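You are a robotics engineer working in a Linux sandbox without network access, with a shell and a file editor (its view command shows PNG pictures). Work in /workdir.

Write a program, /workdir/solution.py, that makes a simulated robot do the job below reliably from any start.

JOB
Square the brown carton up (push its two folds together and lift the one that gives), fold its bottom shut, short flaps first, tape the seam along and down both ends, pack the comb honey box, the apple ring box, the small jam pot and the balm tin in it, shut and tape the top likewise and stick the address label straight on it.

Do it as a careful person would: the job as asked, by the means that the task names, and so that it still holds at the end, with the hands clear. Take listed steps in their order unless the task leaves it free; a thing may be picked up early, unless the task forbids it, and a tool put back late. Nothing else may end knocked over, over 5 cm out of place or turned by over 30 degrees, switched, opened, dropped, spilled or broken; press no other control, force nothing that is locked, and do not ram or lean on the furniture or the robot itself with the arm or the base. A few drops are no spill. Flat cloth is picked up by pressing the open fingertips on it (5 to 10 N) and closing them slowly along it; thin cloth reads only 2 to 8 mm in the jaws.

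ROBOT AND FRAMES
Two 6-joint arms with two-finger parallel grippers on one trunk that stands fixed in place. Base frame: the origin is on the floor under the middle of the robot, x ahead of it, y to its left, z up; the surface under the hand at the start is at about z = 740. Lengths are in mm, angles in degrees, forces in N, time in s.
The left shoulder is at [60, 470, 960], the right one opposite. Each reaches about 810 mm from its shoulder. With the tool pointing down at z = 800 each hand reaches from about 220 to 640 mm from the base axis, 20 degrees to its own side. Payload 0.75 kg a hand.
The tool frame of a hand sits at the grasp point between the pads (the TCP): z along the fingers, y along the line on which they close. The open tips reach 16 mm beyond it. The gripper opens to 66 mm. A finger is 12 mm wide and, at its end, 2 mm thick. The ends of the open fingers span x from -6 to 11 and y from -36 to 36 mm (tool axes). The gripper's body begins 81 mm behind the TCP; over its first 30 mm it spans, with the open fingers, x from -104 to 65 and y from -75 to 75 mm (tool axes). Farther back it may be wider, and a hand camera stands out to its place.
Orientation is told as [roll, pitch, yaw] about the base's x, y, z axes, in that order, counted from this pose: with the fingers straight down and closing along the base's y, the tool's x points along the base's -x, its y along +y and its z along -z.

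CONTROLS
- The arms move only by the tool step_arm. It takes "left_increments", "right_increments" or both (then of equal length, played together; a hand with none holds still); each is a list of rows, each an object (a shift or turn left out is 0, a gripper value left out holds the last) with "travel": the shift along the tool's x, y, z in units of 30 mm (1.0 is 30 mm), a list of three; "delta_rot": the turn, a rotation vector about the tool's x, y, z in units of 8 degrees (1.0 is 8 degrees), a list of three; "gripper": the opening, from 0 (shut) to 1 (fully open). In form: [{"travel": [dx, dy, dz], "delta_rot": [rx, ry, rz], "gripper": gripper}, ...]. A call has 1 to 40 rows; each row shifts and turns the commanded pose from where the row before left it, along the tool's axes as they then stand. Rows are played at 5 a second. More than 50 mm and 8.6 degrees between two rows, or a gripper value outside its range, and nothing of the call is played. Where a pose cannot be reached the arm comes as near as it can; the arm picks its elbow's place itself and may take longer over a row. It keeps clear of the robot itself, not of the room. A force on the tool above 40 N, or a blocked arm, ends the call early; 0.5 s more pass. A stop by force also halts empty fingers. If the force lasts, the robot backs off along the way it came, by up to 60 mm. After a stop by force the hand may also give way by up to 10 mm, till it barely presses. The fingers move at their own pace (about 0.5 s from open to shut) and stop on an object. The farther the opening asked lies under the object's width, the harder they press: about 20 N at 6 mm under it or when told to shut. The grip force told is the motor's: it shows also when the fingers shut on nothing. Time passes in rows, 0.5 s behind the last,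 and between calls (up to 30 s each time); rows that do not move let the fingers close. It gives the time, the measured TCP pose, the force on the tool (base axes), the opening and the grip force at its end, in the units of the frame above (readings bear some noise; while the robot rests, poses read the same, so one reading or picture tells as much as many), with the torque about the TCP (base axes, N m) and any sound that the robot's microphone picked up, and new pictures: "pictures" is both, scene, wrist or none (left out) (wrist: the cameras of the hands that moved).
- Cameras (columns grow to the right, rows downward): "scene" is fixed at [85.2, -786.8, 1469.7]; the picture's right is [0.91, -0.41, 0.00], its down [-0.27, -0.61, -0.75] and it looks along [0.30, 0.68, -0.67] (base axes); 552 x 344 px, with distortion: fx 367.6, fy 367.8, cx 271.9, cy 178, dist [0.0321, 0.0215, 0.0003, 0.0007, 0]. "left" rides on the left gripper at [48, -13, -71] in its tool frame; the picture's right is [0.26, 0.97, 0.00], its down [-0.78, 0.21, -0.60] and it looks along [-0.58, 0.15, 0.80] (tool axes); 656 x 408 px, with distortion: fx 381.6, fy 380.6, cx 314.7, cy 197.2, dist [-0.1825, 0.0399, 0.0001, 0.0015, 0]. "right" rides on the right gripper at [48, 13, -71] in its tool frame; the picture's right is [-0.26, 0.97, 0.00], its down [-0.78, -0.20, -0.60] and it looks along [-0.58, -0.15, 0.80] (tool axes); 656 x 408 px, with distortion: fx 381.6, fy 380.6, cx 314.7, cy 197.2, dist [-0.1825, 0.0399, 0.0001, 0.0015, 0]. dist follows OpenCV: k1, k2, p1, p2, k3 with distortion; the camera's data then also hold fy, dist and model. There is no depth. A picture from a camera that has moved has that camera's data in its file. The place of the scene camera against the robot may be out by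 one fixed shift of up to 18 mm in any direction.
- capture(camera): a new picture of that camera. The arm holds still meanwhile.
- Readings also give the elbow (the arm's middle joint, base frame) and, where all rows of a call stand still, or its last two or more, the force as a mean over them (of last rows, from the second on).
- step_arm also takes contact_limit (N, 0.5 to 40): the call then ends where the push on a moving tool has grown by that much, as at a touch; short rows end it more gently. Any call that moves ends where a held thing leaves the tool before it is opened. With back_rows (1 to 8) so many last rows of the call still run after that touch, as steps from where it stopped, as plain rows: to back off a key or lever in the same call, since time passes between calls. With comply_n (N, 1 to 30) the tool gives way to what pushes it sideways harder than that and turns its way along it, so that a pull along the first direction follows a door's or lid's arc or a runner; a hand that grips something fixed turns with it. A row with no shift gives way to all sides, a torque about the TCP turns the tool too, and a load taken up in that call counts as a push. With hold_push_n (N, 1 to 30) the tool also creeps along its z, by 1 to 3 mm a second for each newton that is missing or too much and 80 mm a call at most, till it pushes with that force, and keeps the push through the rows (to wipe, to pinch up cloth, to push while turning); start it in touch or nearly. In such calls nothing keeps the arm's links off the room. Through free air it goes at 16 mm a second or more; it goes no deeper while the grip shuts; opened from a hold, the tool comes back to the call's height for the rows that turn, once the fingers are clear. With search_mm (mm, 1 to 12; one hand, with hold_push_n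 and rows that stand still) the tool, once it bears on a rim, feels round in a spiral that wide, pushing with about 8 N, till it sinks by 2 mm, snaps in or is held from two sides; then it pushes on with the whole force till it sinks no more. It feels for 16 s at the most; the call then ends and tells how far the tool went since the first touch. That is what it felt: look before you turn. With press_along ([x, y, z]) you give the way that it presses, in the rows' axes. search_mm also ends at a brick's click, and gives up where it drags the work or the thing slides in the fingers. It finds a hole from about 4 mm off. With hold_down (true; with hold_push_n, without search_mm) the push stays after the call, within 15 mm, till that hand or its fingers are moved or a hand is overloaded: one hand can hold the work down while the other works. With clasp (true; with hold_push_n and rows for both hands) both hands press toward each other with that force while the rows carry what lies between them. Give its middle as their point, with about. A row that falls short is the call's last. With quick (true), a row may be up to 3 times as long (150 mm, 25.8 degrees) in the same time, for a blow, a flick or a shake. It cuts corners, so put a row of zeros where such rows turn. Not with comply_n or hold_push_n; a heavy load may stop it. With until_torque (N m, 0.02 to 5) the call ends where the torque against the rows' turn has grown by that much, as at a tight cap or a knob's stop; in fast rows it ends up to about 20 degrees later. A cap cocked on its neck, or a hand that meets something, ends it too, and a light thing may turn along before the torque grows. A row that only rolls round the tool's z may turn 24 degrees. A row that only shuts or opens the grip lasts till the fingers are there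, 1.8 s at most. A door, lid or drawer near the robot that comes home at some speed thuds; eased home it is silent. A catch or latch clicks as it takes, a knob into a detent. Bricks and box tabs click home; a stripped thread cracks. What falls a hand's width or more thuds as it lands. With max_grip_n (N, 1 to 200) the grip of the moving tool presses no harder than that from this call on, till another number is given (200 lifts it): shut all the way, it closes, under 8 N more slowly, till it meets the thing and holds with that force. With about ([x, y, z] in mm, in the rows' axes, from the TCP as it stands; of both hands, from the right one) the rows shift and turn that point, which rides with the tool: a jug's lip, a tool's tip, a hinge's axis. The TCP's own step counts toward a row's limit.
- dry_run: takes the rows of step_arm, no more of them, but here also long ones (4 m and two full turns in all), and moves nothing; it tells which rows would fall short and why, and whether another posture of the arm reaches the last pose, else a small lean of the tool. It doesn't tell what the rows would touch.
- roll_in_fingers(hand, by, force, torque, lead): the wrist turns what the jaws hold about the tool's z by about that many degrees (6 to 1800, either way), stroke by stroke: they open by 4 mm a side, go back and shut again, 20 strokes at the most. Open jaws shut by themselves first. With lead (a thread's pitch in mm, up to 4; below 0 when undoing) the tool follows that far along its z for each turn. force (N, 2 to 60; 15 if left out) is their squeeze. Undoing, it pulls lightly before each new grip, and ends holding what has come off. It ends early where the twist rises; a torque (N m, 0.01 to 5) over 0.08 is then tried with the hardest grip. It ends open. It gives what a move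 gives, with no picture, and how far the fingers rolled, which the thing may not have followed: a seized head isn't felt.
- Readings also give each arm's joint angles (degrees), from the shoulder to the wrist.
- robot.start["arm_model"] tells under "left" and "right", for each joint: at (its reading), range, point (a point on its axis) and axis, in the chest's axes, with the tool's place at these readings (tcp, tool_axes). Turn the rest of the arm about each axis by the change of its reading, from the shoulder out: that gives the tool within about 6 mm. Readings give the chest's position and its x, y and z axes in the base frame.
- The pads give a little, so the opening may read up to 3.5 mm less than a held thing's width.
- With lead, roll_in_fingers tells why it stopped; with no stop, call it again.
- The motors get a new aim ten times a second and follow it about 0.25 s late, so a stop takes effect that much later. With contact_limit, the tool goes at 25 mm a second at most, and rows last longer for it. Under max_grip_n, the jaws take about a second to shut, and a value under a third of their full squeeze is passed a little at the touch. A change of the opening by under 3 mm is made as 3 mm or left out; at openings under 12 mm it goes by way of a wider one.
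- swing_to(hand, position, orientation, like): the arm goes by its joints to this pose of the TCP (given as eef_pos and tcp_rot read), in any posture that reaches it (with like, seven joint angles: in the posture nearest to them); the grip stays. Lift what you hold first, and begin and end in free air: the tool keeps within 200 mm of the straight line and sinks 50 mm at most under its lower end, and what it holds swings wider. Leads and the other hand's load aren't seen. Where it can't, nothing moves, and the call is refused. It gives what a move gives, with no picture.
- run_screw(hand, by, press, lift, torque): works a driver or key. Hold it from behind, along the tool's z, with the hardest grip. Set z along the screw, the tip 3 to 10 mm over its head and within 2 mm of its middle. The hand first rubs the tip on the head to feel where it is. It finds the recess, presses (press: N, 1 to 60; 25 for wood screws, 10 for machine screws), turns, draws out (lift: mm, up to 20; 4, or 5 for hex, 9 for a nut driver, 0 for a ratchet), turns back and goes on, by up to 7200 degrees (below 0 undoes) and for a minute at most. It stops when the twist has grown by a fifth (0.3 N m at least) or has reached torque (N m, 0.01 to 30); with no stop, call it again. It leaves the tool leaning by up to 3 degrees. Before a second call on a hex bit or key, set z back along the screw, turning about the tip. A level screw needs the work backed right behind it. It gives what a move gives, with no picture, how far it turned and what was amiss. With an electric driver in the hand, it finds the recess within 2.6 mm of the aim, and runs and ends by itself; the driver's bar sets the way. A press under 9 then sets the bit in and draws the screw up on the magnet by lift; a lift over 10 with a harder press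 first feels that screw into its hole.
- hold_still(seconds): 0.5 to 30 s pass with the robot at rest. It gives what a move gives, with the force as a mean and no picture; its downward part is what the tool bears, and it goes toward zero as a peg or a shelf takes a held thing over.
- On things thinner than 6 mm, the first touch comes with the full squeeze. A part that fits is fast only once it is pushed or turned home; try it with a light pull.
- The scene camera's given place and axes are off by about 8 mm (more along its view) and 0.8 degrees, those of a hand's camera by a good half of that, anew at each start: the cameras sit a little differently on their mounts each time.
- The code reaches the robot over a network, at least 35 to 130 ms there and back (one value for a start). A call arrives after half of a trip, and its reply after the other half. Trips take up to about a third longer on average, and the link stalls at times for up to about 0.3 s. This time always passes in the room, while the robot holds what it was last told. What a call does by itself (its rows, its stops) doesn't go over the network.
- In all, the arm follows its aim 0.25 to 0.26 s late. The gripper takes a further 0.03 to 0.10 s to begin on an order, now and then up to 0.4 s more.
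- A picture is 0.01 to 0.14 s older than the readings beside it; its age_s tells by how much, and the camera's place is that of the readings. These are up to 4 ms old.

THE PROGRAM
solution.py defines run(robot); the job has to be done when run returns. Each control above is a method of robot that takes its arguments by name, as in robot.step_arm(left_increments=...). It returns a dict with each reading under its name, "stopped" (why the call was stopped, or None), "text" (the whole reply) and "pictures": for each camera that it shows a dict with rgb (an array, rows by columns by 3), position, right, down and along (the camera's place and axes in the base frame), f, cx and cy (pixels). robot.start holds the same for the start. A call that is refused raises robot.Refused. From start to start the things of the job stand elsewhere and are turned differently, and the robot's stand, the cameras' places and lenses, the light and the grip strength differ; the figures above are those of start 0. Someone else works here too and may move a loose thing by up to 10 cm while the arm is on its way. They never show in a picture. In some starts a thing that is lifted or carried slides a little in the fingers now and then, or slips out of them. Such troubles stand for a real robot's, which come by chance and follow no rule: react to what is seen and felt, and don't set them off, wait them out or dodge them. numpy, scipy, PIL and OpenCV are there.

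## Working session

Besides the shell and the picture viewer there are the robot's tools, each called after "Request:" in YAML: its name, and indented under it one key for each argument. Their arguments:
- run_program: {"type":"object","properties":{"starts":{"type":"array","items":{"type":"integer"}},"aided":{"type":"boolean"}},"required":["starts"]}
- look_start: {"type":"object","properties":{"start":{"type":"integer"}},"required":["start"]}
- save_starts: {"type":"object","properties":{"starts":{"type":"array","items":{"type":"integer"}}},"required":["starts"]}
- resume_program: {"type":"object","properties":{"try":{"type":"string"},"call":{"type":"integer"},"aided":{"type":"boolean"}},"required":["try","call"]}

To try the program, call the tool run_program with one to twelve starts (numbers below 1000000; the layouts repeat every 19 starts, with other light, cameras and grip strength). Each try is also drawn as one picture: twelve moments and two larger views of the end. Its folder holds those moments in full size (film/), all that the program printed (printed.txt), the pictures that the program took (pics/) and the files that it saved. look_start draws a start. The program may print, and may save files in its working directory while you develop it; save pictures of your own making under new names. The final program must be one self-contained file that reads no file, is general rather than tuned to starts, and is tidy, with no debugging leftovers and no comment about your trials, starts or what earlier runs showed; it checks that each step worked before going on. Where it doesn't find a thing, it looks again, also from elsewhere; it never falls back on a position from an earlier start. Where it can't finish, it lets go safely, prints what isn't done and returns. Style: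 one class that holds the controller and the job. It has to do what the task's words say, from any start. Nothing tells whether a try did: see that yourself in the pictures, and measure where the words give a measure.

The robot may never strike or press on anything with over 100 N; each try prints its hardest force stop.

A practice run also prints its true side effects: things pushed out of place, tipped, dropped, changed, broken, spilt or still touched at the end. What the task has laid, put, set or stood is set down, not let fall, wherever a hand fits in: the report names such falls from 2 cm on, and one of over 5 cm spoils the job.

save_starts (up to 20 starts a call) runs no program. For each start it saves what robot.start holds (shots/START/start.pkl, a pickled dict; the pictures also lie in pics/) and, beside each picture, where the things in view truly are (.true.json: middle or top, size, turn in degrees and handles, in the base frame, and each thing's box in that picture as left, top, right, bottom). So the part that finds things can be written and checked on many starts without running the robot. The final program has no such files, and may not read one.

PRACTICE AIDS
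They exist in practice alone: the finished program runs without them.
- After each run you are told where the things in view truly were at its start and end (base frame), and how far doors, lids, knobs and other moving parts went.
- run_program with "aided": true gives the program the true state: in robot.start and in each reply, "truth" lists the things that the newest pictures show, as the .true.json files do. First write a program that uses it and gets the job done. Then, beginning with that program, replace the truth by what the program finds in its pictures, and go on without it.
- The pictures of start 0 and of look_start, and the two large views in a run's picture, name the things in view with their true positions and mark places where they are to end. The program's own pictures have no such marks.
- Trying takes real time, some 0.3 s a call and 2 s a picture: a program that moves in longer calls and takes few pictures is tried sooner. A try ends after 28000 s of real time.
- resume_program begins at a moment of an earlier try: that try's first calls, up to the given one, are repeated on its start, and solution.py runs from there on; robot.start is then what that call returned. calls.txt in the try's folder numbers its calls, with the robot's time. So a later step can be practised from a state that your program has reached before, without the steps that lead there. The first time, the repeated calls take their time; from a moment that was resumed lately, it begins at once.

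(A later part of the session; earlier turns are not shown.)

```bash
cd /workdir && ls src dev && wc -l src/*.py && cat src/a_head.py src/b_motion.py
```

```text
dev:
ba.pkl
base.py
cam.py
core.py
devkit.py
e1.py
e10.py
e11.py
e12.py
e13.py
e14.py
e15.py
e16.py
e17.py
e18.py
e19.py
e2.py
e3.py
e4.py
e5.py
e6.py
e7.py
e8.py
e9.py
edge.py
fake.py
fingers.pkl
fit1.py
lay.py
lib.py
lv.py
mk.py
mock.py
mont.py
o.sh
pnp.pkl
probe1.py
t1.py
t10.py
t11.py
t12.py
t13.py
t14.py
t15.py
t16.py
t17.py
t18.py
t19.py
t2.py
t20.py
t21.py
t22.py
t3.py
t4.py
t5.py
t6.py
t7.py
t8.py
t9.py
top.py
try.sh
views.py
x.py
z.py

src:
a_head.py
b_motion.py
c_camera.py
d_fit.py
e_room.py
e_survey.py
f_open.py
g_stand.py
h_flaps.py
i_tape.py
z_tail.py
  153 src/a_head.py
  166 src/b_motion.py
   98 src/c_camera.py
  194 src/d_fit.py
   98 src/e_room.py
   11 src/e_survey.py
   26 src/f_open.py
   57 src/g_stand.py
   59 src/h_flaps.py
   24 src/i_tape.py
    0 src/z_tail.py
  886 total
"""Square a carton up, tape its bottom, pack it, tape its top and label it.

Lengths are in mm and angles in degrees. Poses are true poses in the base frame: the errors of the joint
readings and of the camera mounts are measured on the flat carton first and taken out from then on.
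"""
import re
from types import SimpleNamespace

import cv2
import numpy as np
from scipy.spatial.transform import Rotation

HANDS = ('left', 'right')
X, Y, Z = np.eye(3)
TABLE = 740.
OPEN = 66.
WORK_YAW = -70.
LENGTH, WIDTH, FLAP, CARD = 240., 170., 85., 4.
JOINT_RANGE = np.array([[-175, 175], [-104, 70], [2, 178], [-175, 175], [-105, 126], [-175, 175]])
SURVEY = {
    'left': [(39, 21, 55, 11, 113, 28), (40, 10, 89, 18, 94, 23), (23, 47, 66, 79, 89, 50), (35, -7, 129, 95, 52, 33),
             (71, 18, 94, -15, 22, 146), (69, 22, 78, -18, 66, -21), (48, 15, 94, 5, 30, -105), (29, 33, 78, 45, 59, -151)],
    'right': [(24, 7, 76, 13, 113, 12), (-5, 3, 92, -11, 105, -19), (-50, 8, 128, 55, 96, 49), (13, 24, 88, 33, 80, 124),
              (40, -3, 106, 2, 91, 9), (-2, 26, 86, 25, 103, -68), (27, 2, 111, 5, 55, -143), (-42, -12, 138, 32, 73, -136)]}
REST = {'left': (45, -5, 90, 0, 80, 0), 'right': (20, -12, 92, 0, 85, 0)}
JOINT_WEIGHT = np.array([1, 1, .8, .4, .5, .25])
GRIPPER_BALLS = [(0, -54, -94, 25), (0, 54, -94, 25), (0, 0, -105, 34), (40, 0, -95, 28), (-80, 0, -106, 29),
                 (-42, 0, -118, 26), (0, 0, -150, 38), (0, 0, -200, 42)]
TOOL_DOWN = np.diag([-1., 1., -1.])
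TOOL_IN_WRIST = np.array([[0, 0, 1.], [0, 1, 0], [-1, 0, 0]])
ROLLER = np.array([141.5, -50.5, 0])
GUN_BALLS = [(38, 7, 0, 60), (112, -32, 0, 38), (141, -50, 0, 28), (-70, -17, 0, 20), (-105, -17, 0, 20), (-140, -17, 0, 20)]
GUN_GRIP = np.array([-51.5, -17, -5]), TOOL_DOWN @ Rotation.from_euler('y', -36, degrees=True).as_matrix()


def vec(*values):
    return np.array(values, float)


def unit(v):
    return np.asarray(v, float) / np.linalg.norm(v)


def cos(degrees):
    return np.cos(np.radians(degrees))


def sin(degrees):
    return np.sin(np.radians(degrees))


def turn(axis, degrees):
    """Rotation matrix about a unit axis."""
    return cv2.Rodrigues(np.asarray(axis, float) * np.radians(degrees))[0]


def turn_vector(rotation):
    return np.degrees(Rotation.from_matrix(rotation).as_rotvec())


def frame(z, x=None, y=None):
    """Axes with the given z and an x or y as near to the given one as can be."""
    z = unit(z)
    y = unit(np.cross(z, np.cross(y, z) if x is None else x))
    return np.column_stack([np.cross(y, z), y, z])


def wrap(degrees, period=360.):
    return (degrees + period / 2) % period - period / 2


def shoulder(hand):
    return vec(60, 470 if hand == 'left' else -470, 960)


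def forward(hand, q):
    """Tool position and axes for six joint angles."""
    side = -1 if hand == 'left' else 1
    upper = turn(Z, side * q[0]) @ turn(Y, q[1])
    lower = upper @ turn(Y, q[2] - 90)
    wrist = lower @ turn(X, side * q[3]) @ turn(Y, q[4]) @ turn(X, side * q[5])
    return shoulder(hand) + upper @ vec(59.5, 0, 300) + 300 * lower[:, 0] + 200 * wrist[:, 0], wrist @ TOOL_IN_WRIST


def inverse(hand, position, axes, like=None):
    """Joint angles for a tool pose, in the posture nearest to like; None beyond reach."""
    side = -1 if hand == 'left' else 1
    wrist = position - 200 * axes[:, 2] - shoulder(hand)
    out, span, upper = np.hypot(*wrist[:2]), np.linalg.norm(wrist), np.hypot(59.5, 300)
    if span > upper + 299:
        return None
    heading = np.degrees(np.arctan2(wrist[1], wrist[0]))
    lean = np.arctan2(out, wrist[2]) - np.arccos((upper ** 2 + span ** 2 - 300 ** 2) / (2 * upper * span))
    dip = np.degrees(np.arctan2(upper * np.cos(lean) - wrist[2], out - upper * np.sin(lean)))
    lift = np.degrees(lean - np.arctan2(59.5, 300))
    m = (turn(Z, heading) @ turn(Y, dip)).T @ axes @ TOOL_IN_WRIST.T
    roll, bend, spin = np.degrees([np.arctan2(m[1, 0], -m[2, 0]), np.arccos(np.clip(m[0, 0], -1, 1)),
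                                   np.arctan2(m[0, 1], m[0, 2])])
    arm = side * heading, lift, dip + 90 - lift
    postures = [vec(*arm, side * roll, bend, side * spin),
                vec(*arm, wrap(side * roll + 180), -bend, wrap(side * spin + 180))]
    return postures[0] if like is None else min(postures, key=lambda q: np.abs(q - like).sum())


def joint_margin(q):
    return -np.inf if q is None else np.minimum(q - JOINT_RANGE[:, 0], JOINT_RANGE[:, 1] - q).min()


def block(xs, ys, zs):
    """The corners of a box."""
    return np.array([(x, y, z) for x in xs for y in ys for z in zs], float)


def blend(first, second, share):
    """Axes that lie part of the way between two others."""
    return first @ turn(turn_vector(first.T @ second), share)


def pointing(heading, pitch, roll=0.):
    """Tool axes that point along a heading and dip by pitch; without roll the jaws lie level and the camera hangs below."""
    return turn(Z, heading) @ turn(Y, pitch) @ TOOL_IN_WRIST @ turn(Z, roll)


def ski(point, normal, heading, opening, overlap):
    """The pose that lays the fingers' flat side on a point, facing against normal, with the ends overlap past it."""
    along = turn(Z, heading) @ X
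    axes = frame(along - Z * (along @ normal) / normal[2], x=-normal) @ turn(Y, 11.5)
    return tip(point, axes, opening, (8 + .2 * overlap, 0, 17 - overlap))


def tip(point, axes, opening=None, at=(3, 0, 17)):
    """The pose that puts a spot of the tool, by default the fingers' ends, at a point."""
    return point - axes @ vec(*at), axes, opening


class CartonJob:
    """The controller of both arms and the job that they do."""

    def __init__(self, robot):
        self.robot = robot
        self.reading = dict(robot.start)
        self.offset = {hand: np.zeros(6) for hand in HANDS}
        self.mount_error = {name: np.zeros(6) for name in HANDS + ('scene',)}
        self.balance = {name: np.ones(3) for name in self.mount_error}
        self.stand = self.boxes([block((-300, 150), (-620, 620), (700, 805)), block((-160, -40), (-60, 60), (800, 1800))])
        self.load = {hand: [] for hand in HANDS}
        self.mount, self.things = {}, {}
        self.aim, self.goal, self.drift, self.trim = {}, {}, {}, {}
        for hand in HANDS:
            self.restart_aim(hand)
            position, axes = self.read_pose(hand)
            picture = robot.start['pictures'][hand]
            self.mount[hand] = axes.T @ (picture['position'] - position), axes.T @ self.picture_axes(picture)

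    # ---------------------------------------------------------------- moving the arms

    def read_pose(self, hand):
        axes = Rotation.from_euler('xyz', self.reading[hand + '_tcp_rot'], degrees=True).as_matrix() @ TOOL_DOWN
        return vec(*self.reading[hand + '_eef_pos']), axes

    def read_joints(self, hand):
        rounded = vec(*self.reading[hand + '_joint angles'])[[0, 1, 3, 4, 5, 6]]
        fine = inverse(hand, *self.read_pose(hand), rounded)
        return rounded if fine is None or np.abs(fine - rounded).max() > .2 else (fine + rounded) / 2

    def pose(self, hand):
        """Where the tool truly is."""
        return forward(hand, self.read_joints(hand) + self.offset[hand])

    def goal_pose(self, hand):
        return forward(hand, self.goal[hand] + self.offset[hand])

    def force(self, hand):
        return vec(*self.reading[hand + '_ft_force'])

    def opening(self, hand):
        return self.reading[hand + '_grip_width']

    def restart_aim(self, hand):
        """The robot's commanded pose is the measured one, as it is after a stop."""
        self.aim[hand] = self.read_pose(hand)
        self.goal[hand] = self.read_joints(hand)
        self.drift[hand] = np.zeros(6)
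        self.trim[hand] = np.zeros(6)

    def anchor(self, hand):
        """Tell the arm to stay where it is."""
        self.restart_aim(hand)
        self.command(hand, *forward(hand, self.goal[hand] + self.lead(hand, self.goal[hand], 0)))

    def command(self, hand, position, axes):
        """Give an arm its commanded pose as an absolute one, so that it is known again after a stop."""
        angles = Rotation.from_matrix(axes @ TOOL_DOWN).as_euler('xyz', degrees=True)
        try:
            self.reading.update(self.robot.swing_to(hand=hand, position=position.tolist(), orientation=angles.tolist(),
                                                    like=self.reading[hand + '_joint angles']))
            self.aim[hand] = position, axes
        except self.robot.Refused:
            self.restart_aim(hand)

    @staticmethod
    def lead(hand, q, drift):
        """How far the command has to be ahead of the joints to make up for their sag and friction."""
        position, axes = forward(hand, q)
        reach = np.hypot(*(position - 130 * axes[:, 2] - shoulder(hand))[:2])
        return vec(.17, .2 + .0019 * reach, .42, .28, .26, .25) * drift - vec(0, .0026 * reach, .55, -.1, -.1, 0)

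    def play(self, tracks, pictures='none', **options):
        """Play rows of (joint goal, opening) for one or both hands, leading sag and friction. True if not stopped."""
        aims = {hand: [] for hand in tracks}
        for hand, track in tracks.items():
            goal, drift, trim = self.goal[hand], self.drift[hand], self.trim[hand]
            for q, opening in track:
                drift = np.clip(drift + (q - goal) / .25, -1, 1)
                trim = trim * np.exp(-np.abs(q - goal).max() / 25)
                goal = q
                aims[hand].append((*forward(hand, q + trim + self.lead(hand, q, drift)), opening, (goal, drift, trim)))
        rows = []
        last = {hand: self.aim[hand] for hand in tracks}
        for step in zip(*aims.values()):
            step = dict(zip(aims, step))
            shift = {hand: step[hand][0] - last[hand][0] for hand in step}
            swing = {hand: turn_vector(last[hand][1].T @ step[hand][1]) for hand in step}
            parts = int(max(max(np.linalg.norm(shift[hand]) / 49, np.linalg.norm(swing[hand]) / 8.5) for hand in step)) + 1
            for _ in range(parts):
                rows.append({})
                for hand, (_, _, opening, state) in step.items():
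                    position, axes = last[hand]
                    row = {'travel': (axes.T @ shift[hand] / parts / 30).tolist(), 'delta_rot': (swing[hand] / parts / 8).tolist()}
                    if opening is not None:
                        row['gripper'] = float(opening / OPEN)
                    last[hand] = position + shift[hand] / parts, axes @ turn(swing[hand], 1 / parts)
                    rows[-1][hand] = row, last[hand], state
        while rows:
            increments = {hand + '_increments': [row[hand][0] for row in rows[:40]] for hand in tracks}
            self.reading.update(self.robot.step_arm(pictures='none' if rows[40:] else pictures, **increments, **options))
            slipped = re.search(r'row (\d+).*held thing', self.reading['stopped'] or '')
            if not slipped and (self.reading['stopped'] or 'out of reach' in self.reading['text']):
                for hand in HANDS if self.reading['stopped'] else tracks:
                    self.anchor(hand)
                return False
            played = max(1, min(int(slipped[1]) if slipped else 40, len(rows)))
            for hand in tracks:
                _, self.aim[hand], (self.goal[hand], self.drift[hand], self.trim[hand]) = rows[played - 1][hand]
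            for hand in HANDS if slipped else ():
                self.command(hand, *self.aim[hand])
            rows = rows[played:]
        return True

    def eased(self, hand, track, rest):
        """A track that slows down before its end and then rests."""
        before, (last, opening) = track[-2][0] if len(track) > 1 else self.goal[hand], track[-1]
        return track[:-1] + [(before + share * (last - before), opening) for share in (.6, .88)] + track[-1:] * (1 + rest)

    def move(self, left=None, right=None, speed=150., spin=36., rest=0, **options):
        """Move in straight lines through waypoints (position, axes[, opening]); both hands keep in step."""
        ways = {hand: way if isinstance(way, list) else [way] for hand, way in zip(HANDS, (left, right)) if way is not None}
        tracks = {hand: [] for hand in ways}
        here = {hand: self.goal_pose(hand) for hand in ways}
        for index in range(max(map(len, ways.values()))):
            legs = {}
            for hand, way in ways.items():
                position, axes, opening = (*way[min(index, len(way) - 1)], None)[:3]
                position = here[hand][0] if position is None else position
                axes = here[hand][1] if axes is None else axes
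                legs[hand] = position - here[hand][0], turn_vector(here[hand][1].T @ axes), opening
            count = int(5 * max(max(np.linalg.norm(shift) / speed, np.linalg.norm(swing) / spin)
                                for shift, swing, _ in legs.values()) - 1e-6) + 1
            for hand, (shift, swing, opening) in legs.items():
                position, axes = here[hand]
                for share in np.arange(1, count + 1) / count:
                    here[hand] = position + share * shift, axes @ turn(swing, share)
                    before = (tracks[hand][-1][0] if tracks[hand] else self.goal[hand]) + self.offset[hand]
                    q = inverse(hand, *here[hand], before)
                    if joint_margin(q) < 0 or np.abs(q - before).max() > 70:
                        raise RuntimeError(f'the {hand} arm cannot reach {here[hand][0].round()}')
                    tracks[hand].append((q - self.offset[hand], opening))
        return self.play({hand: self.eased(hand, track, rest) for hand, track in tracks.items()}, **options)

    def move_both(self, pairs, **options):
        return self.move(*map(list, zip(*pairs)), **options)

    def shift(self, hand, by, opening=None, **options):
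        return self.move(**{hand: (self.goal_pose(hand)[0] + by, None, opening)}, **options)

    def grip(self, hand, opening, **options):
        return self.play({hand: [(self.goal[hand], opening)] * 5}, **options)

    def move_joints(self, left=None, right=None, opening=None, rest=0, speed=220., **options):
        """Move by the joints through lists of true joint angles."""
        ways = {hand: np.atleast_2d(way) - self.offset[hand] for hand, way in zip(HANDS, (left, right)) if way is not None}
        tracks = {hand: [] for hand in ways}
        here = {hand: self.goal[hand] for hand in ways}
        for index in range(max(map(len, ways.values()))):
            legs = {hand: way[min(index, len(way) - 1)] - here[hand] for hand, way in ways.items()}
            count = 1
            for hand, leg in legs.items():
                poses = [forward(hand, here[hand] + leg * share) for share in np.linspace(0, 1, 11)]
                for (p0, r0), (p1, r1) in zip(poses, poses[1:]):
                    count = max(count, int(50 * np.linalg.norm(p1 - p0) / speed) + 1,
                                int(50 * np.linalg.norm(turn_vector(r0.T @ r1)) / 40) + 1, int(np.abs(leg).max() / 14) + 1)
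            for hand, leg in legs.items():
                tracks[hand] += [(here[hand] + leg * share, opening) for share in np.arange(1, count + 1) / count]
                here[hand] = here[hand] + leg
        return self.play({hand: self.eased(hand, track, rest) for hand, track in tracks.items()}, **options)

    def settle(self, *hands, tolerance=1.5):
        """Trim the commands till the tools rest within tolerance of their goals."""
        for _ in range(3):
            off = [hand for hand in hands if np.linalg.norm(self.pose(hand)[0] - self.goal_pose(hand)[0]) > tolerance]
            if not off:
                return
            for hand in off:
                error = self.goal[hand] - self.read_joints(hand)
                error[np.abs(error) < vec(.08, .08, .1, .3, .3, .6)] = 0
                sliding = self.drift[hand] * np.sign(error) > .9
                self.trim[hand] = self.trim[hand] + .8 * error * sliding
                self.drift[hand] = np.where(error == 0, self.drift[hand], np.sign(error))
            self.play({hand: [(self.goal[hand], None)] * 3 for hand in off})
```

```bash
cd /workdir && cat src/c_camera.py src/d_fit.py
```

```text
    # ---------------------------------------------------------------- cameras

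    @staticmethod
    def picture_axes(picture):
        u, _, vt = np.linalg.svd(np.column_stack([picture['right'], picture['down'], picture['along']]))
        return u @ vt

    def look(self, *names):
        """New shots from the named cameras, with the arms at rest."""
        hands = [name for name in names if name in HANDS]
        if hands:
            self.play({hand: [(self.goal[hand], None)] for hand in hands}, pictures='both' if 'scene' in names else 'wrist')
        else:
            self.reading.update(self.robot.capture(camera='scene'))
        return [self.shot(name) for name in names]

    def shot(self, name):
        """The newest picture of a camera, with what is needed to place it."""
        return self.develop(name, self.reading['pictures'][name], {hand: self.read_joints(hand) for hand in HANDS},
                            {hand: self.opening(hand) for hand in HANDS})

    def develop(self, name, picture, joints, openings):
        """Take the lens distortion out of a picture and work out its colours."""
        height, width = picture['rgb'].shape[:2]
        size = (width, height) if name == 'scene' else (width + 100, height + 60)
        shot = SimpleNamespace(name=name, joints=joints, openings=openings, focal=picture['f'], middle=vec(*size) / 2,
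                               given=(vec(*picture['position']), self.picture_axes(picture)))
        lens = np.array([[picture['f'], 0, picture['cx']], [0, picture['fy'], picture['cy']], [0, 0, 1]])
        pinhole = np.array([[shot.focal, 0, shot.middle[0]], [0, shot.focal, shot.middle[1]], [0, 0, 1]])
        columns, rows = cv2.initUndistortRectifyMap(lens, vec(*picture['dist']), None, pinhole, size, cv2.CV_32FC1)
        shot.inside = (columns > 1) & (columns < width - 2) & (rows > 1) & (rows < height - 2)
        shot.raw = cv2.GaussianBlur(cv2.remap(picture['rgb'].astype(np.float32), columns, rows, cv2.INTER_LINEAR), (0, 0), .6)
        self.tint(self.place(shot))
        shot.seen = self.unhidden(shot)
        return shot

    def tint(self, shot):
        """Take the camera's colour cast out of a shot."""
        shot.rgb = shot.raw * self.balance[shot.name].astype(np.float32)
        red, green, blue = cv2.split(shot.rgb)
        shot.light = (red + green + blue) / 3
        shot.warm = (red - blue) / (red + blue + 20)
        shot.green = (2 * green - red - blue) / (2 * green + red + blue + 40)

    def balance_colours(self, shots):
        """Set a camera's gains so that the table, the bluest large area before the robot, always has the same hue."""
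        grid = np.stack(np.meshgrid(np.arange(260, 560, 6.), np.arange(-550, 300, 6.), [TABLE]), axis=-1)[:, :, 0]
        colours = np.vstack([self.sample(shot.raw, self.project(shot, grid))[self.sample(shot.seen, self.project(shot, grid)) > .99]
                             for shot in shots])
        colours = colours[(colours.mean(axis=1) > 50) & (colours.max(axis=1) < 250)]
        if len(colours) > 300:
            colours = colours[np.argsort(colours[:, 0] / colours[:, 2])]
            table = np.median(colours[len(colours) // 20:len(colours) // 3], axis=0)
            self.balance[shots[0].name] = np.clip(vec(.87, 1, 1.14) * table[1] / table, .85, 1.15)
        for shot in shots:
            self.tint(shot)

    def place(self, shot):
        """Give a shot its camera's true place."""
        error = self.mount_error[shot.name]
        if shot.name == 'scene':
            shot.eye, shot.axes = shot.given[0] + error[:3], turn(error[3:], 1) @ shot.given[1]
        else:
            position, axes = forward(shot.name, shot.joints[shot.name] + self.offset[shot.name])
            shot.eye = position + axes @ (self.mount[shot.name][0] + error[:3])
            shot.axes = axes @ turn(error[3:], 1) @ self.mount[shot.name][1]
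        return shot

    @staticmethod
    def project(shot, points):
        local = (points - shot.eye) @ shot.axes
        return shot.middle + shot.focal * local[..., :2] / np.maximum(local[..., 2:], 5)

    @staticmethod
    def on_plane(shot, pixels, point, normal=Z):
        """Where the rays through these pixels meet a plane."""
        flat = (np.asarray(pixels, float) - shot.middle) / shot.focal
        rays = np.concatenate([flat, np.ones_like(flat[..., :1])], axis=-1) @ shot.axes.T
        return shot.eye + rays * ((point - shot.eye) @ normal / (rays @ normal))[..., None]

    @staticmethod
    def sample(image, pixels):
        pixels = pixels.astype(np.float32)
        return cv2.remap(image.astype(np.float32), pixels[..., 0], pixels[..., 1], cv2.INTER_LINEAR)

    def outline(self, shot, solids):
        """The pixels that convex solids cover."""
        mask = np.zeros(shot.light.shape, np.uint8)
        for solid in solids:
            depth = (solid - shot.eye) @ shot.axes[:, 2] - 12
            front, behind = solid[depth > 0], solid[depth <= 0]
            if len(front):
                share = depth[depth > 0, None] / (depth[depth > 0, None] - depth[None, depth <= 0])
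                cut = (front[:, None] + share[..., None] * (behind[None] - front[:, None])).reshape(-1, 3)
                pixels = self.project(shot, np.vstack([front, cut]))
                cv2.fillConvexPoly(mask, cv2.convexHull(np.round(pixels * 4).astype(np.int32)), 1, shift=2)
        return mask

    # ---------------------------------------------------------------- fitting shapes to pictures

    def hand_solids(self, hand, joints, opening):
        """The two fingers and the body of a gripper."""
        position, axes = forward(hand, joints + self.offset[hand])
        finger = np.vstack([block((-3, 8), (0, 2), [18.5]), block((-26, 21), (0, 30), [-45]), block((-26, 21), (0, 30), [-66])])
        solids = [(finger + Y * opening / 2) * (1, side, 1) for side in (-1, 1)]
        solids += [block((-27, 27), (-76, 76), (-66, -100)), block((-104, 65), (-32, 32), (-70, -140)), block((-32, 32), (-32, 32), (-100, -240))]
        return [position + solid @ axes.T for solid in solids]

    def unhidden(self, shot, margin=9):
        """The pixels of a shot that no gripper covers."""
        solids = []
        for hand in HANDS:
            parts = self.hand_solids(hand, shot.joints[hand], shot.openings[hand])
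            solids += parts[:2] if hand == shot.name else parts
        hidden = self.outline(shot, solids)
        return shot.inside & (cv2.distanceTransform(1 - hidden, cv2.DIST_L2, 3) > (3 if shot.name == 'scene' else margin))

    def rim_samples(self, shot, solids, spacing):
        """Spots along the joint outline of convex solids, as pairs of corners, shares between them and outward normals."""
        covered = self.outline(shot, solids)
        spots, base = [], 0
        for solid in solids:
            pixels = self.project(shot, solid)
            depth = (solid - shot.eye) @ shot.axes[:, 2]
            ring = cv2.convexHull(pixels.astype(np.float32), returnPoints=False).ravel()
            for a, b in zip(ring, np.roll(ring, -1)):
                along = pixels[b] - pixels[a]
                length = np.linalg.norm(along)
                if length > 2 and min(depth[a], depth[b]) > 20:
                    count = int(min(length, 600) / spacing) + 1
                    spots += [(base + a, base + b, (i + .5) / count, along[1] / length, -along[0] / length) for i in range(count)]
            base += len(solid)
        spots = np.array(spots).reshape(-1, 5)
        if not len(spots):
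            return spots
        outside = self.spot_pixels(shot, np.vstack(solids), spots) + 3.5 * spots[:, 3:]
        return spots[(self.sample(1 - covered, outside[None])[0] > .9)]

    def spot_pixels(self, shot, corners, spots):
        first, second = corners[spots[:, 0].astype(int)], corners[spots[:, 1].astype(int)]
        return self.project(shot, first + spots[:, 2:3] * (second - first))

    def match_rim(self, shot, solids, paint, reach, spacing=9.):
        """Find, along the normals of the outline, where the painted region truly ends."""
        inner, outer, contrast = paint
        spots = self.rim_samples(shot, solids, spacing)
        if not len(spots):
            return spots, np.zeros((0, 2)), 0
        pixels = self.spot_pixels(shot, np.vstack(solids), spots)
        steps = np.arange(-reach - 4, reach + 4.1, .5)
        line = pixels[:, None] + steps[:, None] * spots[:, None, 3:]
        inner, outer, contrast, seen = (self.sample(image, line) for image in (inner, outer, contrast, shot.seen))

        def shifted(rows, by):
            return rows[:, 8 + by:rows.shape[1] - 8 + by]

        strength = np.abs(shifted(contrast, -2) - shifted(contrast, 2))
        fits = (shifted(inner, -7) > .5) & (shifted(outer, 7) > .5) & (np.minimum(shifted(seen, -8), shifted(seen, 8)) > .99)
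        best = np.argmax(strength * fits * np.exp(-.5 * (steps[8:-8] / reach) ** 2), axis=1)
        index = np.arange(len(spots))
        best = np.clip(best, 1, strength.shape[1] - 2)
        before, peak, after = (strength[index, best + k] for k in (-1, 0, 1))
        found = steps[8:-8][best] + .5 * np.clip(.5 * (before - after) / np.minimum(before - 2 * peak + after, -1e-6), -1, 1)
        good = fits[index, best] & (peak > 6)
        return spots[good], (pixels + found[:, None] * spots[:, 3:])[good], int((seen[:, len(steps) // 2] > .99).sum())

    def fit(self, shots, build, start, spread, paint, reaches=(20, 10, 5, 3), spacing=9.):
        """Adjust the numbers of a shape till its outline lies on the edges in the shots.

        build turns the numbers into solids; spread tells how far each may stray from start. Gives the numbers,
        the count of outline spots that agree and the count of those in view.
        """
        numbers, start, spread = np.array(start, float), np.array(start, float), np.array(spread, float)
        paints = [paint(shot) for shot in shots]
        agree = in_view = 0
        for reach in reaches:
            solids = build(numbers)
            matches = [self.match_rim(shot, solids, colours, reach, spacing) for shot, colours in zip(shots, paints)]
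            in_view = sum(count for _, _, count in matches)

            def misses(values):
                corners = np.vstack(build(values))
                return np.concatenate([((self.spot_pixels(shot, corners, spots) - pixels) * spots[:, 3:]).sum(axis=1)
                                       for shot, (spots, pixels, _) in zip(shots, matches)])

            miss = misses(numbers)
            slopes = np.column_stack([(misses(numbers + .01 * nudge) - miss) / .01 for nudge in np.eye(len(numbers))])
            step = np.zeros(len(numbers))
            for scale in (reach / 2, reach / 3, reach / 5, reach / 6, reach / 6):
                weight = 1 / (1 + ((miss + slopes @ step) / max(scale, .7)) ** 2) / max(2, reach / 2) ** 2
                step = -np.linalg.solve(slopes.T @ (slopes * weight[:, None]) + np.diag(spread ** -2),
                                        slopes.T @ (weight * miss) + (numbers - start) / spread ** 2)
            numbers += step
            agree = int((np.abs(miss + slopes @ step) < 2).sum())
        build(numbers)
        return numbers, agree, in_view

    # ---------------------------------------------------------------- the carton's shape

    @staticmethod
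    def carton_solids(middle, axes, square=90., flaps=np.zeros((2, 4))):
        """Walls and flaps. The carton's x runs left to right, y bottom to top, z from its front wall to its back wall.

        flaps holds the bottom's and the top's angles in the order front, right, back, left.
        """
        side = WIDTH * vec(cos(square), 0, sin(square))
        left, right = -(LENGTH * X + side) / 2, (LENGTH * X - side) / 2
        ring = [left, right, right + side, left + side, left]
        solids = []
        for wall, (a, b) in enumerate(zip(ring, ring[1:])):
            half, along = np.linalg.norm(b - a) / 2, unit(b - a)
            out = vec(along[2], 0, -along[0])
            height = 47. if wall % 2 else 51.
            centre = (a + b + CARD * out) / 2
            solids.append(centre + block((-half, half), (-height, height), (-CARD / 2, CARD / 2)) @ [along, Y, out])
            for end, angle in zip((-Y, Y), np.radians(flaps[:, wall])):
                away, face = end * np.cos(angle) - out * np.sin(angle), out * np.cos(angle) + end * np.sin(angle)
                solids.append(centre + height * end + block((3 - half, half - 3), (0, FLAP), (-CARD / 2, CARD / 2)) @ [along, away, face])
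        return [middle + solid @ axes.T for solid in solids]

    def lying_carton(self, x, y, yaw, square=2., flaps=np.zeros((2, 4))):
        middle = vec(x, y, TABLE + 3.5) + turn(Z, yaw) @ vec(cos(square), 0, sin(square)) * WIDTH / 2
        return self.carton_solids(middle, turn(Z, yaw), square, flaps)

    @staticmethod
    def card_on_table(shot):
        return (shot.warm > .11) & (shot.warm < .55), shot.warm < -.07, shot.rgb[..., 0] - shot.rgb[..., 2]

    def find_flat_carton(self, shots):
        """A rough place and turn of the flat carton: where the most card and the least table fall inside its outline."""
        xs, ys = np.arange(0, 900, 6.), np.arange(-800, 500, 6.)
        grid = np.stack(np.meshgrid(xs, ys, [TABLE + 10], indexing='ij'), axis=-1)[:, :, 0]
        votes, weights = 0., 0.
        for shot in shots:
            card, table, _ = self.card_on_table(shot)
            pixels = self.project(shot, grid)
            nearness = (400 / np.linalg.norm(grid - shot.eye, axis=2)) ** 2 * ((grid - shot.eye) @ shot.axes[:, 2] > 50)
            votes = votes + nearness * self.sample((card * 1. - table) * shot.seen, pixels)
            weights = weights + nearness * self.sample((card | table) * shot.seen, pixels)
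        votes = (votes / (weights + .3)).astype(np.float32)
        cells = np.stack(np.meshgrid(*[np.arange(-50, 51) * 6.] * 2, indexing='ij'), axis=-1)
        best = -np.inf, None
        for yaw in range(-170, -9, 3):
            beyond = (np.abs(cells @ turn(Z, yaw)[:2, :2]) - ((LENGTH + WIDTH) / 2, 135)).max(axis=2)
            score = cv2.filter2D(votes, -1, ((beyond < 0) - .7 * ((beyond >= 0) & (beyond < 35))).astype(np.float32), borderType=cv2.BORDER_CONSTANT)
            i, j = np.unravel_index(score.argmax(), score.shape)
            if score[i, j] > best[0]:
                best = score[i, j], vec(*(vec(xs[i], ys[j]) - turn(Z, yaw)[:2, 0] * WIDTH / 2), yaw)
        return best[1]

    def fit_mount(self, shots):
        """Place a hand camera on its gripper by the outline of the open fingers, which is the same in all its shots."""
        hand, fingers = shots[0].name, SimpleNamespace(**vars(shots[0]))
        fingers.light = np.sort([shot.raw.max(axis=2) for shot in shots], axis=0)[-2]
        rows, columns = np.indices(fingers.light.shape)
        fingers.seen = fingers.inside & (rows < 330) & (np.abs(columns - fingers.middle[0]) < 255)
        tip = np.vstack([block((-2, 7.9), (0, 1.8), [17]), block((-17.7, 16.9), (4.2, 20.5), [-27])]) + Y * OPEN / 2

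        def build(error):
            fingers.eye, fingers.axes = self.mount[hand][0] + error[:3], turn(error[3:], 1) @ self.mount[hand][1]
            return [tip, tip * (1, -1, 1)]

        error, agree, in_view = self.fit([fingers], build, np.zeros(6), [5] * 3 + [.3] * 3,
                                         lambda shot: (shot.light < 125, shot.light > 135, shot.light), (45, 30, 18, 12, 8, 5, 3), 3.)
        return (error, [.8] * 3 + [.4] * 3) if agree > .6 * in_view else (np.zeros(6), [4.] * 3 + [.4] * 3)

    def calibrate(self, shots):
        """Fit the joint offsets and camera mounts together with the flat carton. Gives its place, or None."""
        def build(numbers):
            for index, hand in enumerate(HANDS):
                self.offset[hand], self.mount_error[hand] = numbers[3 + 12 * index:][:12].reshape(2, 6).copy()
            self.mount_error['scene'] = numbers[27:].copy()
            for shot in shots:
                self.place(shot)
            return self.lying_carton(*numbers[:3])

        start, spread = [], [100, 100, 20]
        for name in self.balance:
            own = [shot for shot in shots if shot.name == name]
            self.balance_colours(own)
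            if name in HANDS:
                self.mount_error[name], doubt = self.fit_mount(own)
                start += [0] * 6 + list(self.mount_error[name])
                spread += [2.] * 6 + doubt
        for shot in shots:
            shot.seen = self.unhidden(self.place(shot))
        start = np.r_[self.find_flat_carton(shots), start, np.zeros(6)]
        numbers, agree, in_view = self.fit(shots, build, start, spread + [12.] * 3 + [.8] * 3, self.card_on_table,
                                           (60, 45, 30, 20, 12, 8, 5, 3, 3))
        self.quality = agree, in_view
        return numbers[:3] if agree > 400 and agree > .5 * in_view else None
```

```bash
cd /workdir && cat src/e_room.py src/e_survey.py src/f_open.py
```

```text
    # ---------------------------------------------------------------- keeping clear of things

    def arm_balls(self, hand, q, opening):
        """Balls (x, y, z, radius) that cover an arm: its fingers (the first eight), the rest of it, and its load."""
        position, axes = forward(hand, q)
        balls = [(3, side * (opening / 2 + out), z, radius) for side in (-1, 1)
                 for out, z, radius in ((2, 11, 7), (5, -8, 12), (11, -32, 19), (12, -60, 22))]
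        balls = np.array(balls + GRIPPER_BALLS + self.load[hand], float)
        balls[:, :3] = position + balls[:, :3] @ axes.T
        elbow = shoulder(hand) + turn(Z, (-1 if hand == 'left' else 1) * q[0]) @ turn(Y, q[1]) @ vec(59.5, 0, 300)
        forearm = np.linspace(position - 200 * axes[:, 2], elbow, 6)[1:]
        return np.vstack([balls[:16], np.column_stack([forearm, np.full(5, 40.)]), balls[16:]])

    @staticmethod
    def boxes(solids):
        """Middles, axes and half sizes of boxes that are given by their corners."""
        solids = np.array(solids).reshape(-1, 8, 3)
        edges = (solids[:, [4, 2, 1]] - solids[:, :1]).transpose(0, 2, 1)
        sizes = np.linalg.norm(edges, axis=1)
        return solids.mean(axis=1), edges / sizes[:, None], sizes / 2

    @staticmethod
    def gap(balls, boxes):
        """The least distance between balls and boxes."""
        middles, axes, halves = boxes
        beyond = np.abs((balls[None, :, :3] - middles[:, None]) @ axes) - halves[:, None]
        return (np.linalg.norm(np.maximum(beyond, 0), axis=2) + np.minimum(beyond.max(axis=2), 0) - balls[:, 3]).min(initial=np.inf)

    def obstacles(self, *leave_out):
        return self.boxes([solid for name, solids in self.things.items() if name not in leave_out for solid in solids])

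    def room(self, q, balls, obstacles, other=None):
        """The least room, in mm or degrees, to the joints' ends, the robot's stand, the table, things and the other arm."""
        least = min(joint_margin(q) - 3, q[2] - 22, q[4] - 10, self.gap(balls, self.stand) - 38, self.gap(balls, obstacles),
                    (balls[8:21, 2] - balls[8:21, 3]).min() - TABLE - 5)
        if other is not None:
            apart = np.linalg.norm(balls[:, None, :3] - other[None, :, :3], axis=2) - balls[:, 3:] - other[:, 3]
            least = min(least, apart.min() - 20)
        return least

    def leeway(self, left=None, right=None, touch=()):
        """The least room along poses (position, axes[, opening]). The fingers and their load may touch the named things."""
        ways = {hand: way if isinstance(way, list) else [way] for hand, way in zip(HANDS, (left, right)) if way is not None}
        others, touched = self.obstacles(*touch), self.obstacles(*(set(self.things) - set(touch)))
        least, before = np.inf, {}
        for index in range(max(map(len, ways.values()))):
            other = None
            for hand, way in ways.items():
                position, axes, opening = (*way[min(index, len(way) - 1)], None)[:3]
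                q = inverse(hand, position, axes)
                if q is None or np.abs(q - before.get(hand, q)).max() > 100:
                    return -1000. + index
                balls = self.arm_balls(hand, q, self.opening(hand) if opening is None else opening)
                least = min(least, self.room(q, balls, others, other), self.gap(balls[8:21], touched))
                before[hand], other = q, balls
        return least

    def travel(self, hand, position, axes, opening=None, **options):
        """Take an arm through free air to a pose, by the shortest of many ways that keeps clear of everything."""
        start, goal = self.goal[hand] + self.offset[hand], inverse(hand, position, axes)
        if joint_margin(goal) < 0:
            raise RuntimeError(f'the {hand} arm cannot reach {position.round()}')
        width = max(self.opening(hand), opening or 0)
        partner = HANDS[hand == 'left']
        other = self.arm_balls(partner, self.goal[partner] + self.offset[partner], self.opening(partner))
        obstacles, legs = self.obstacles(), {}

        def room(q):
            balls = self.arm_balls(hand, q, width)
            return min(self.room(q, balls, obstacles, other), (balls[:, 2] - balls[:, 3]).min() - TABLE)

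        def leg(a, b):
            key = a.tobytes(), b.tobytes()
            if key not in legs:
                steps = np.linspace(a, b, int(np.abs((b - a) * JOINT_WEIGHT).max() / 2.5) + 3)
                legs[key] = min(room(q) - min(12, ends + 1.5 * min(np.abs(q - start).max(), np.abs(q - goal).max())) for q in steps)
            return legs[key]

        def detours(q):
            place, turned = forward(hand, q)
            home = unit((shoulder(hand) - place) * (1, 1, 0))
            shifts = [Z * 50, Z * 120, Z * 190, -60 * turned[:, 2], Z * 90 - 70 * turned[:, 2], Z * 70 + home * 90, Z * 150 + home * 130]
            return [[]] + [[q] for q in (inverse(hand, place + shift, turned) for shift in shifts) if joint_margin(q) > 3]

        ends = min(room(start), room(goal)) - 2
        ways = [[start, *first, *middle, *last, goal] for first in detours(start) for last in detours(goal)
                for middle in ([], [vec(*REST[hand])], [np.r_[REST[hand][:3], (start + goal)[3:] / 2]])]
        ways.sort(key=lambda way: np.abs(np.diff(way, axis=0) * JOINT_WEIGHT).sum() + 5 * len(way))
        for shortfall in (0, -6):
            for way in ways:
                if all(leg(a, b) >= shortfall for a, b in zip(way, way[1:])):
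                    return self.move_joints(**{hand: way[1:]}, opening=opening, **options)
        raise RuntimeError(f'the {hand} arm finds no free way to {position.round()}')

    def park(self, *hands):
        for hand in hands:
            self.travel(hand, *forward(hand, REST[hand]))

    # ---------------------------------------------------------------- looking the table over

    def survey(self):
        """Look at the table from many sides. Gives the shots."""
        shots = []
        for index, (left, right) in enumerate(zip(SURVEY['left'], SURVEY['right'])):
            scene = index in (1, 7)
            self.move_joints(left, right, opening=OPEN, rest=2, pictures='both' if scene else 'wrist')
            shots += [self.shot(name) for name in HANDS + ('scene',) * scene]
        return shots

    # ---------------------------------------------------------------- opening the flat carton

    def open_carton(self, x, y, yaw):
        """Push the two folds together, the left one held down, and lift the right one over in an arc."""
        along = turn(Z, yaw) @ X

        def at(side, out, up, lean):
            axes = frame(along * side * sin(lean) - Z * cos(lean), x=along * side)
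            return tip(vec(x, y, TABLE + up) + out * along, axes, 50, (8, 0, 17))

        def arc(angle):
            early = max(0, 1 - angle / 60)
            return at(1, 8 * early - 118, 1, 19.5), at(-1, 120 + 170 * cos(angle) + 3.6 * sin(angle) - 14 * early, 170 * sin(angle) - 4, 5 - 1.5 * early)

        for hand, pose in zip(HANDS, (at(1, -128, 90, 19.5), at(-1, 300, 90, 3.5))):
            self.travel(hand, *pose)
        self.move(at(1, -128, 25, 19.5), at(-1, 300, 25, 3.5), rest=1)
        self.settle(*HANDS)
        self.move(at(1, -128, 1, 19.5), at(-1, 300, 2, 3.5), speed=40)
        self.settle(*HANDS, tolerance=1)
        self.move(at(1, -110, 1, 19.5), at(-1, 276, 2, 3.5), speed=20, pictures='both')
        self.move_both([arc(angle) for angle in (6, 12, 18, 24)], speed=25, pictures='both')
        self.move_both([arc(angle) for angle in (32, 45, 60, 75, 90, 100)], speed=40, rest=3, pictures='both')
        self.move((self.goal_pose('left')[0] + 30 * Z - 22 * along, None), (self.goal_pose('right')[0] + 50 * Z + 15 * along, None), speed=40)
        self.move((self.goal_pose('left')[0] + 130 * Z - 60 * along, None), (self.goal_pose('right')[0] + 60 * Z + 60 * along, None))
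```

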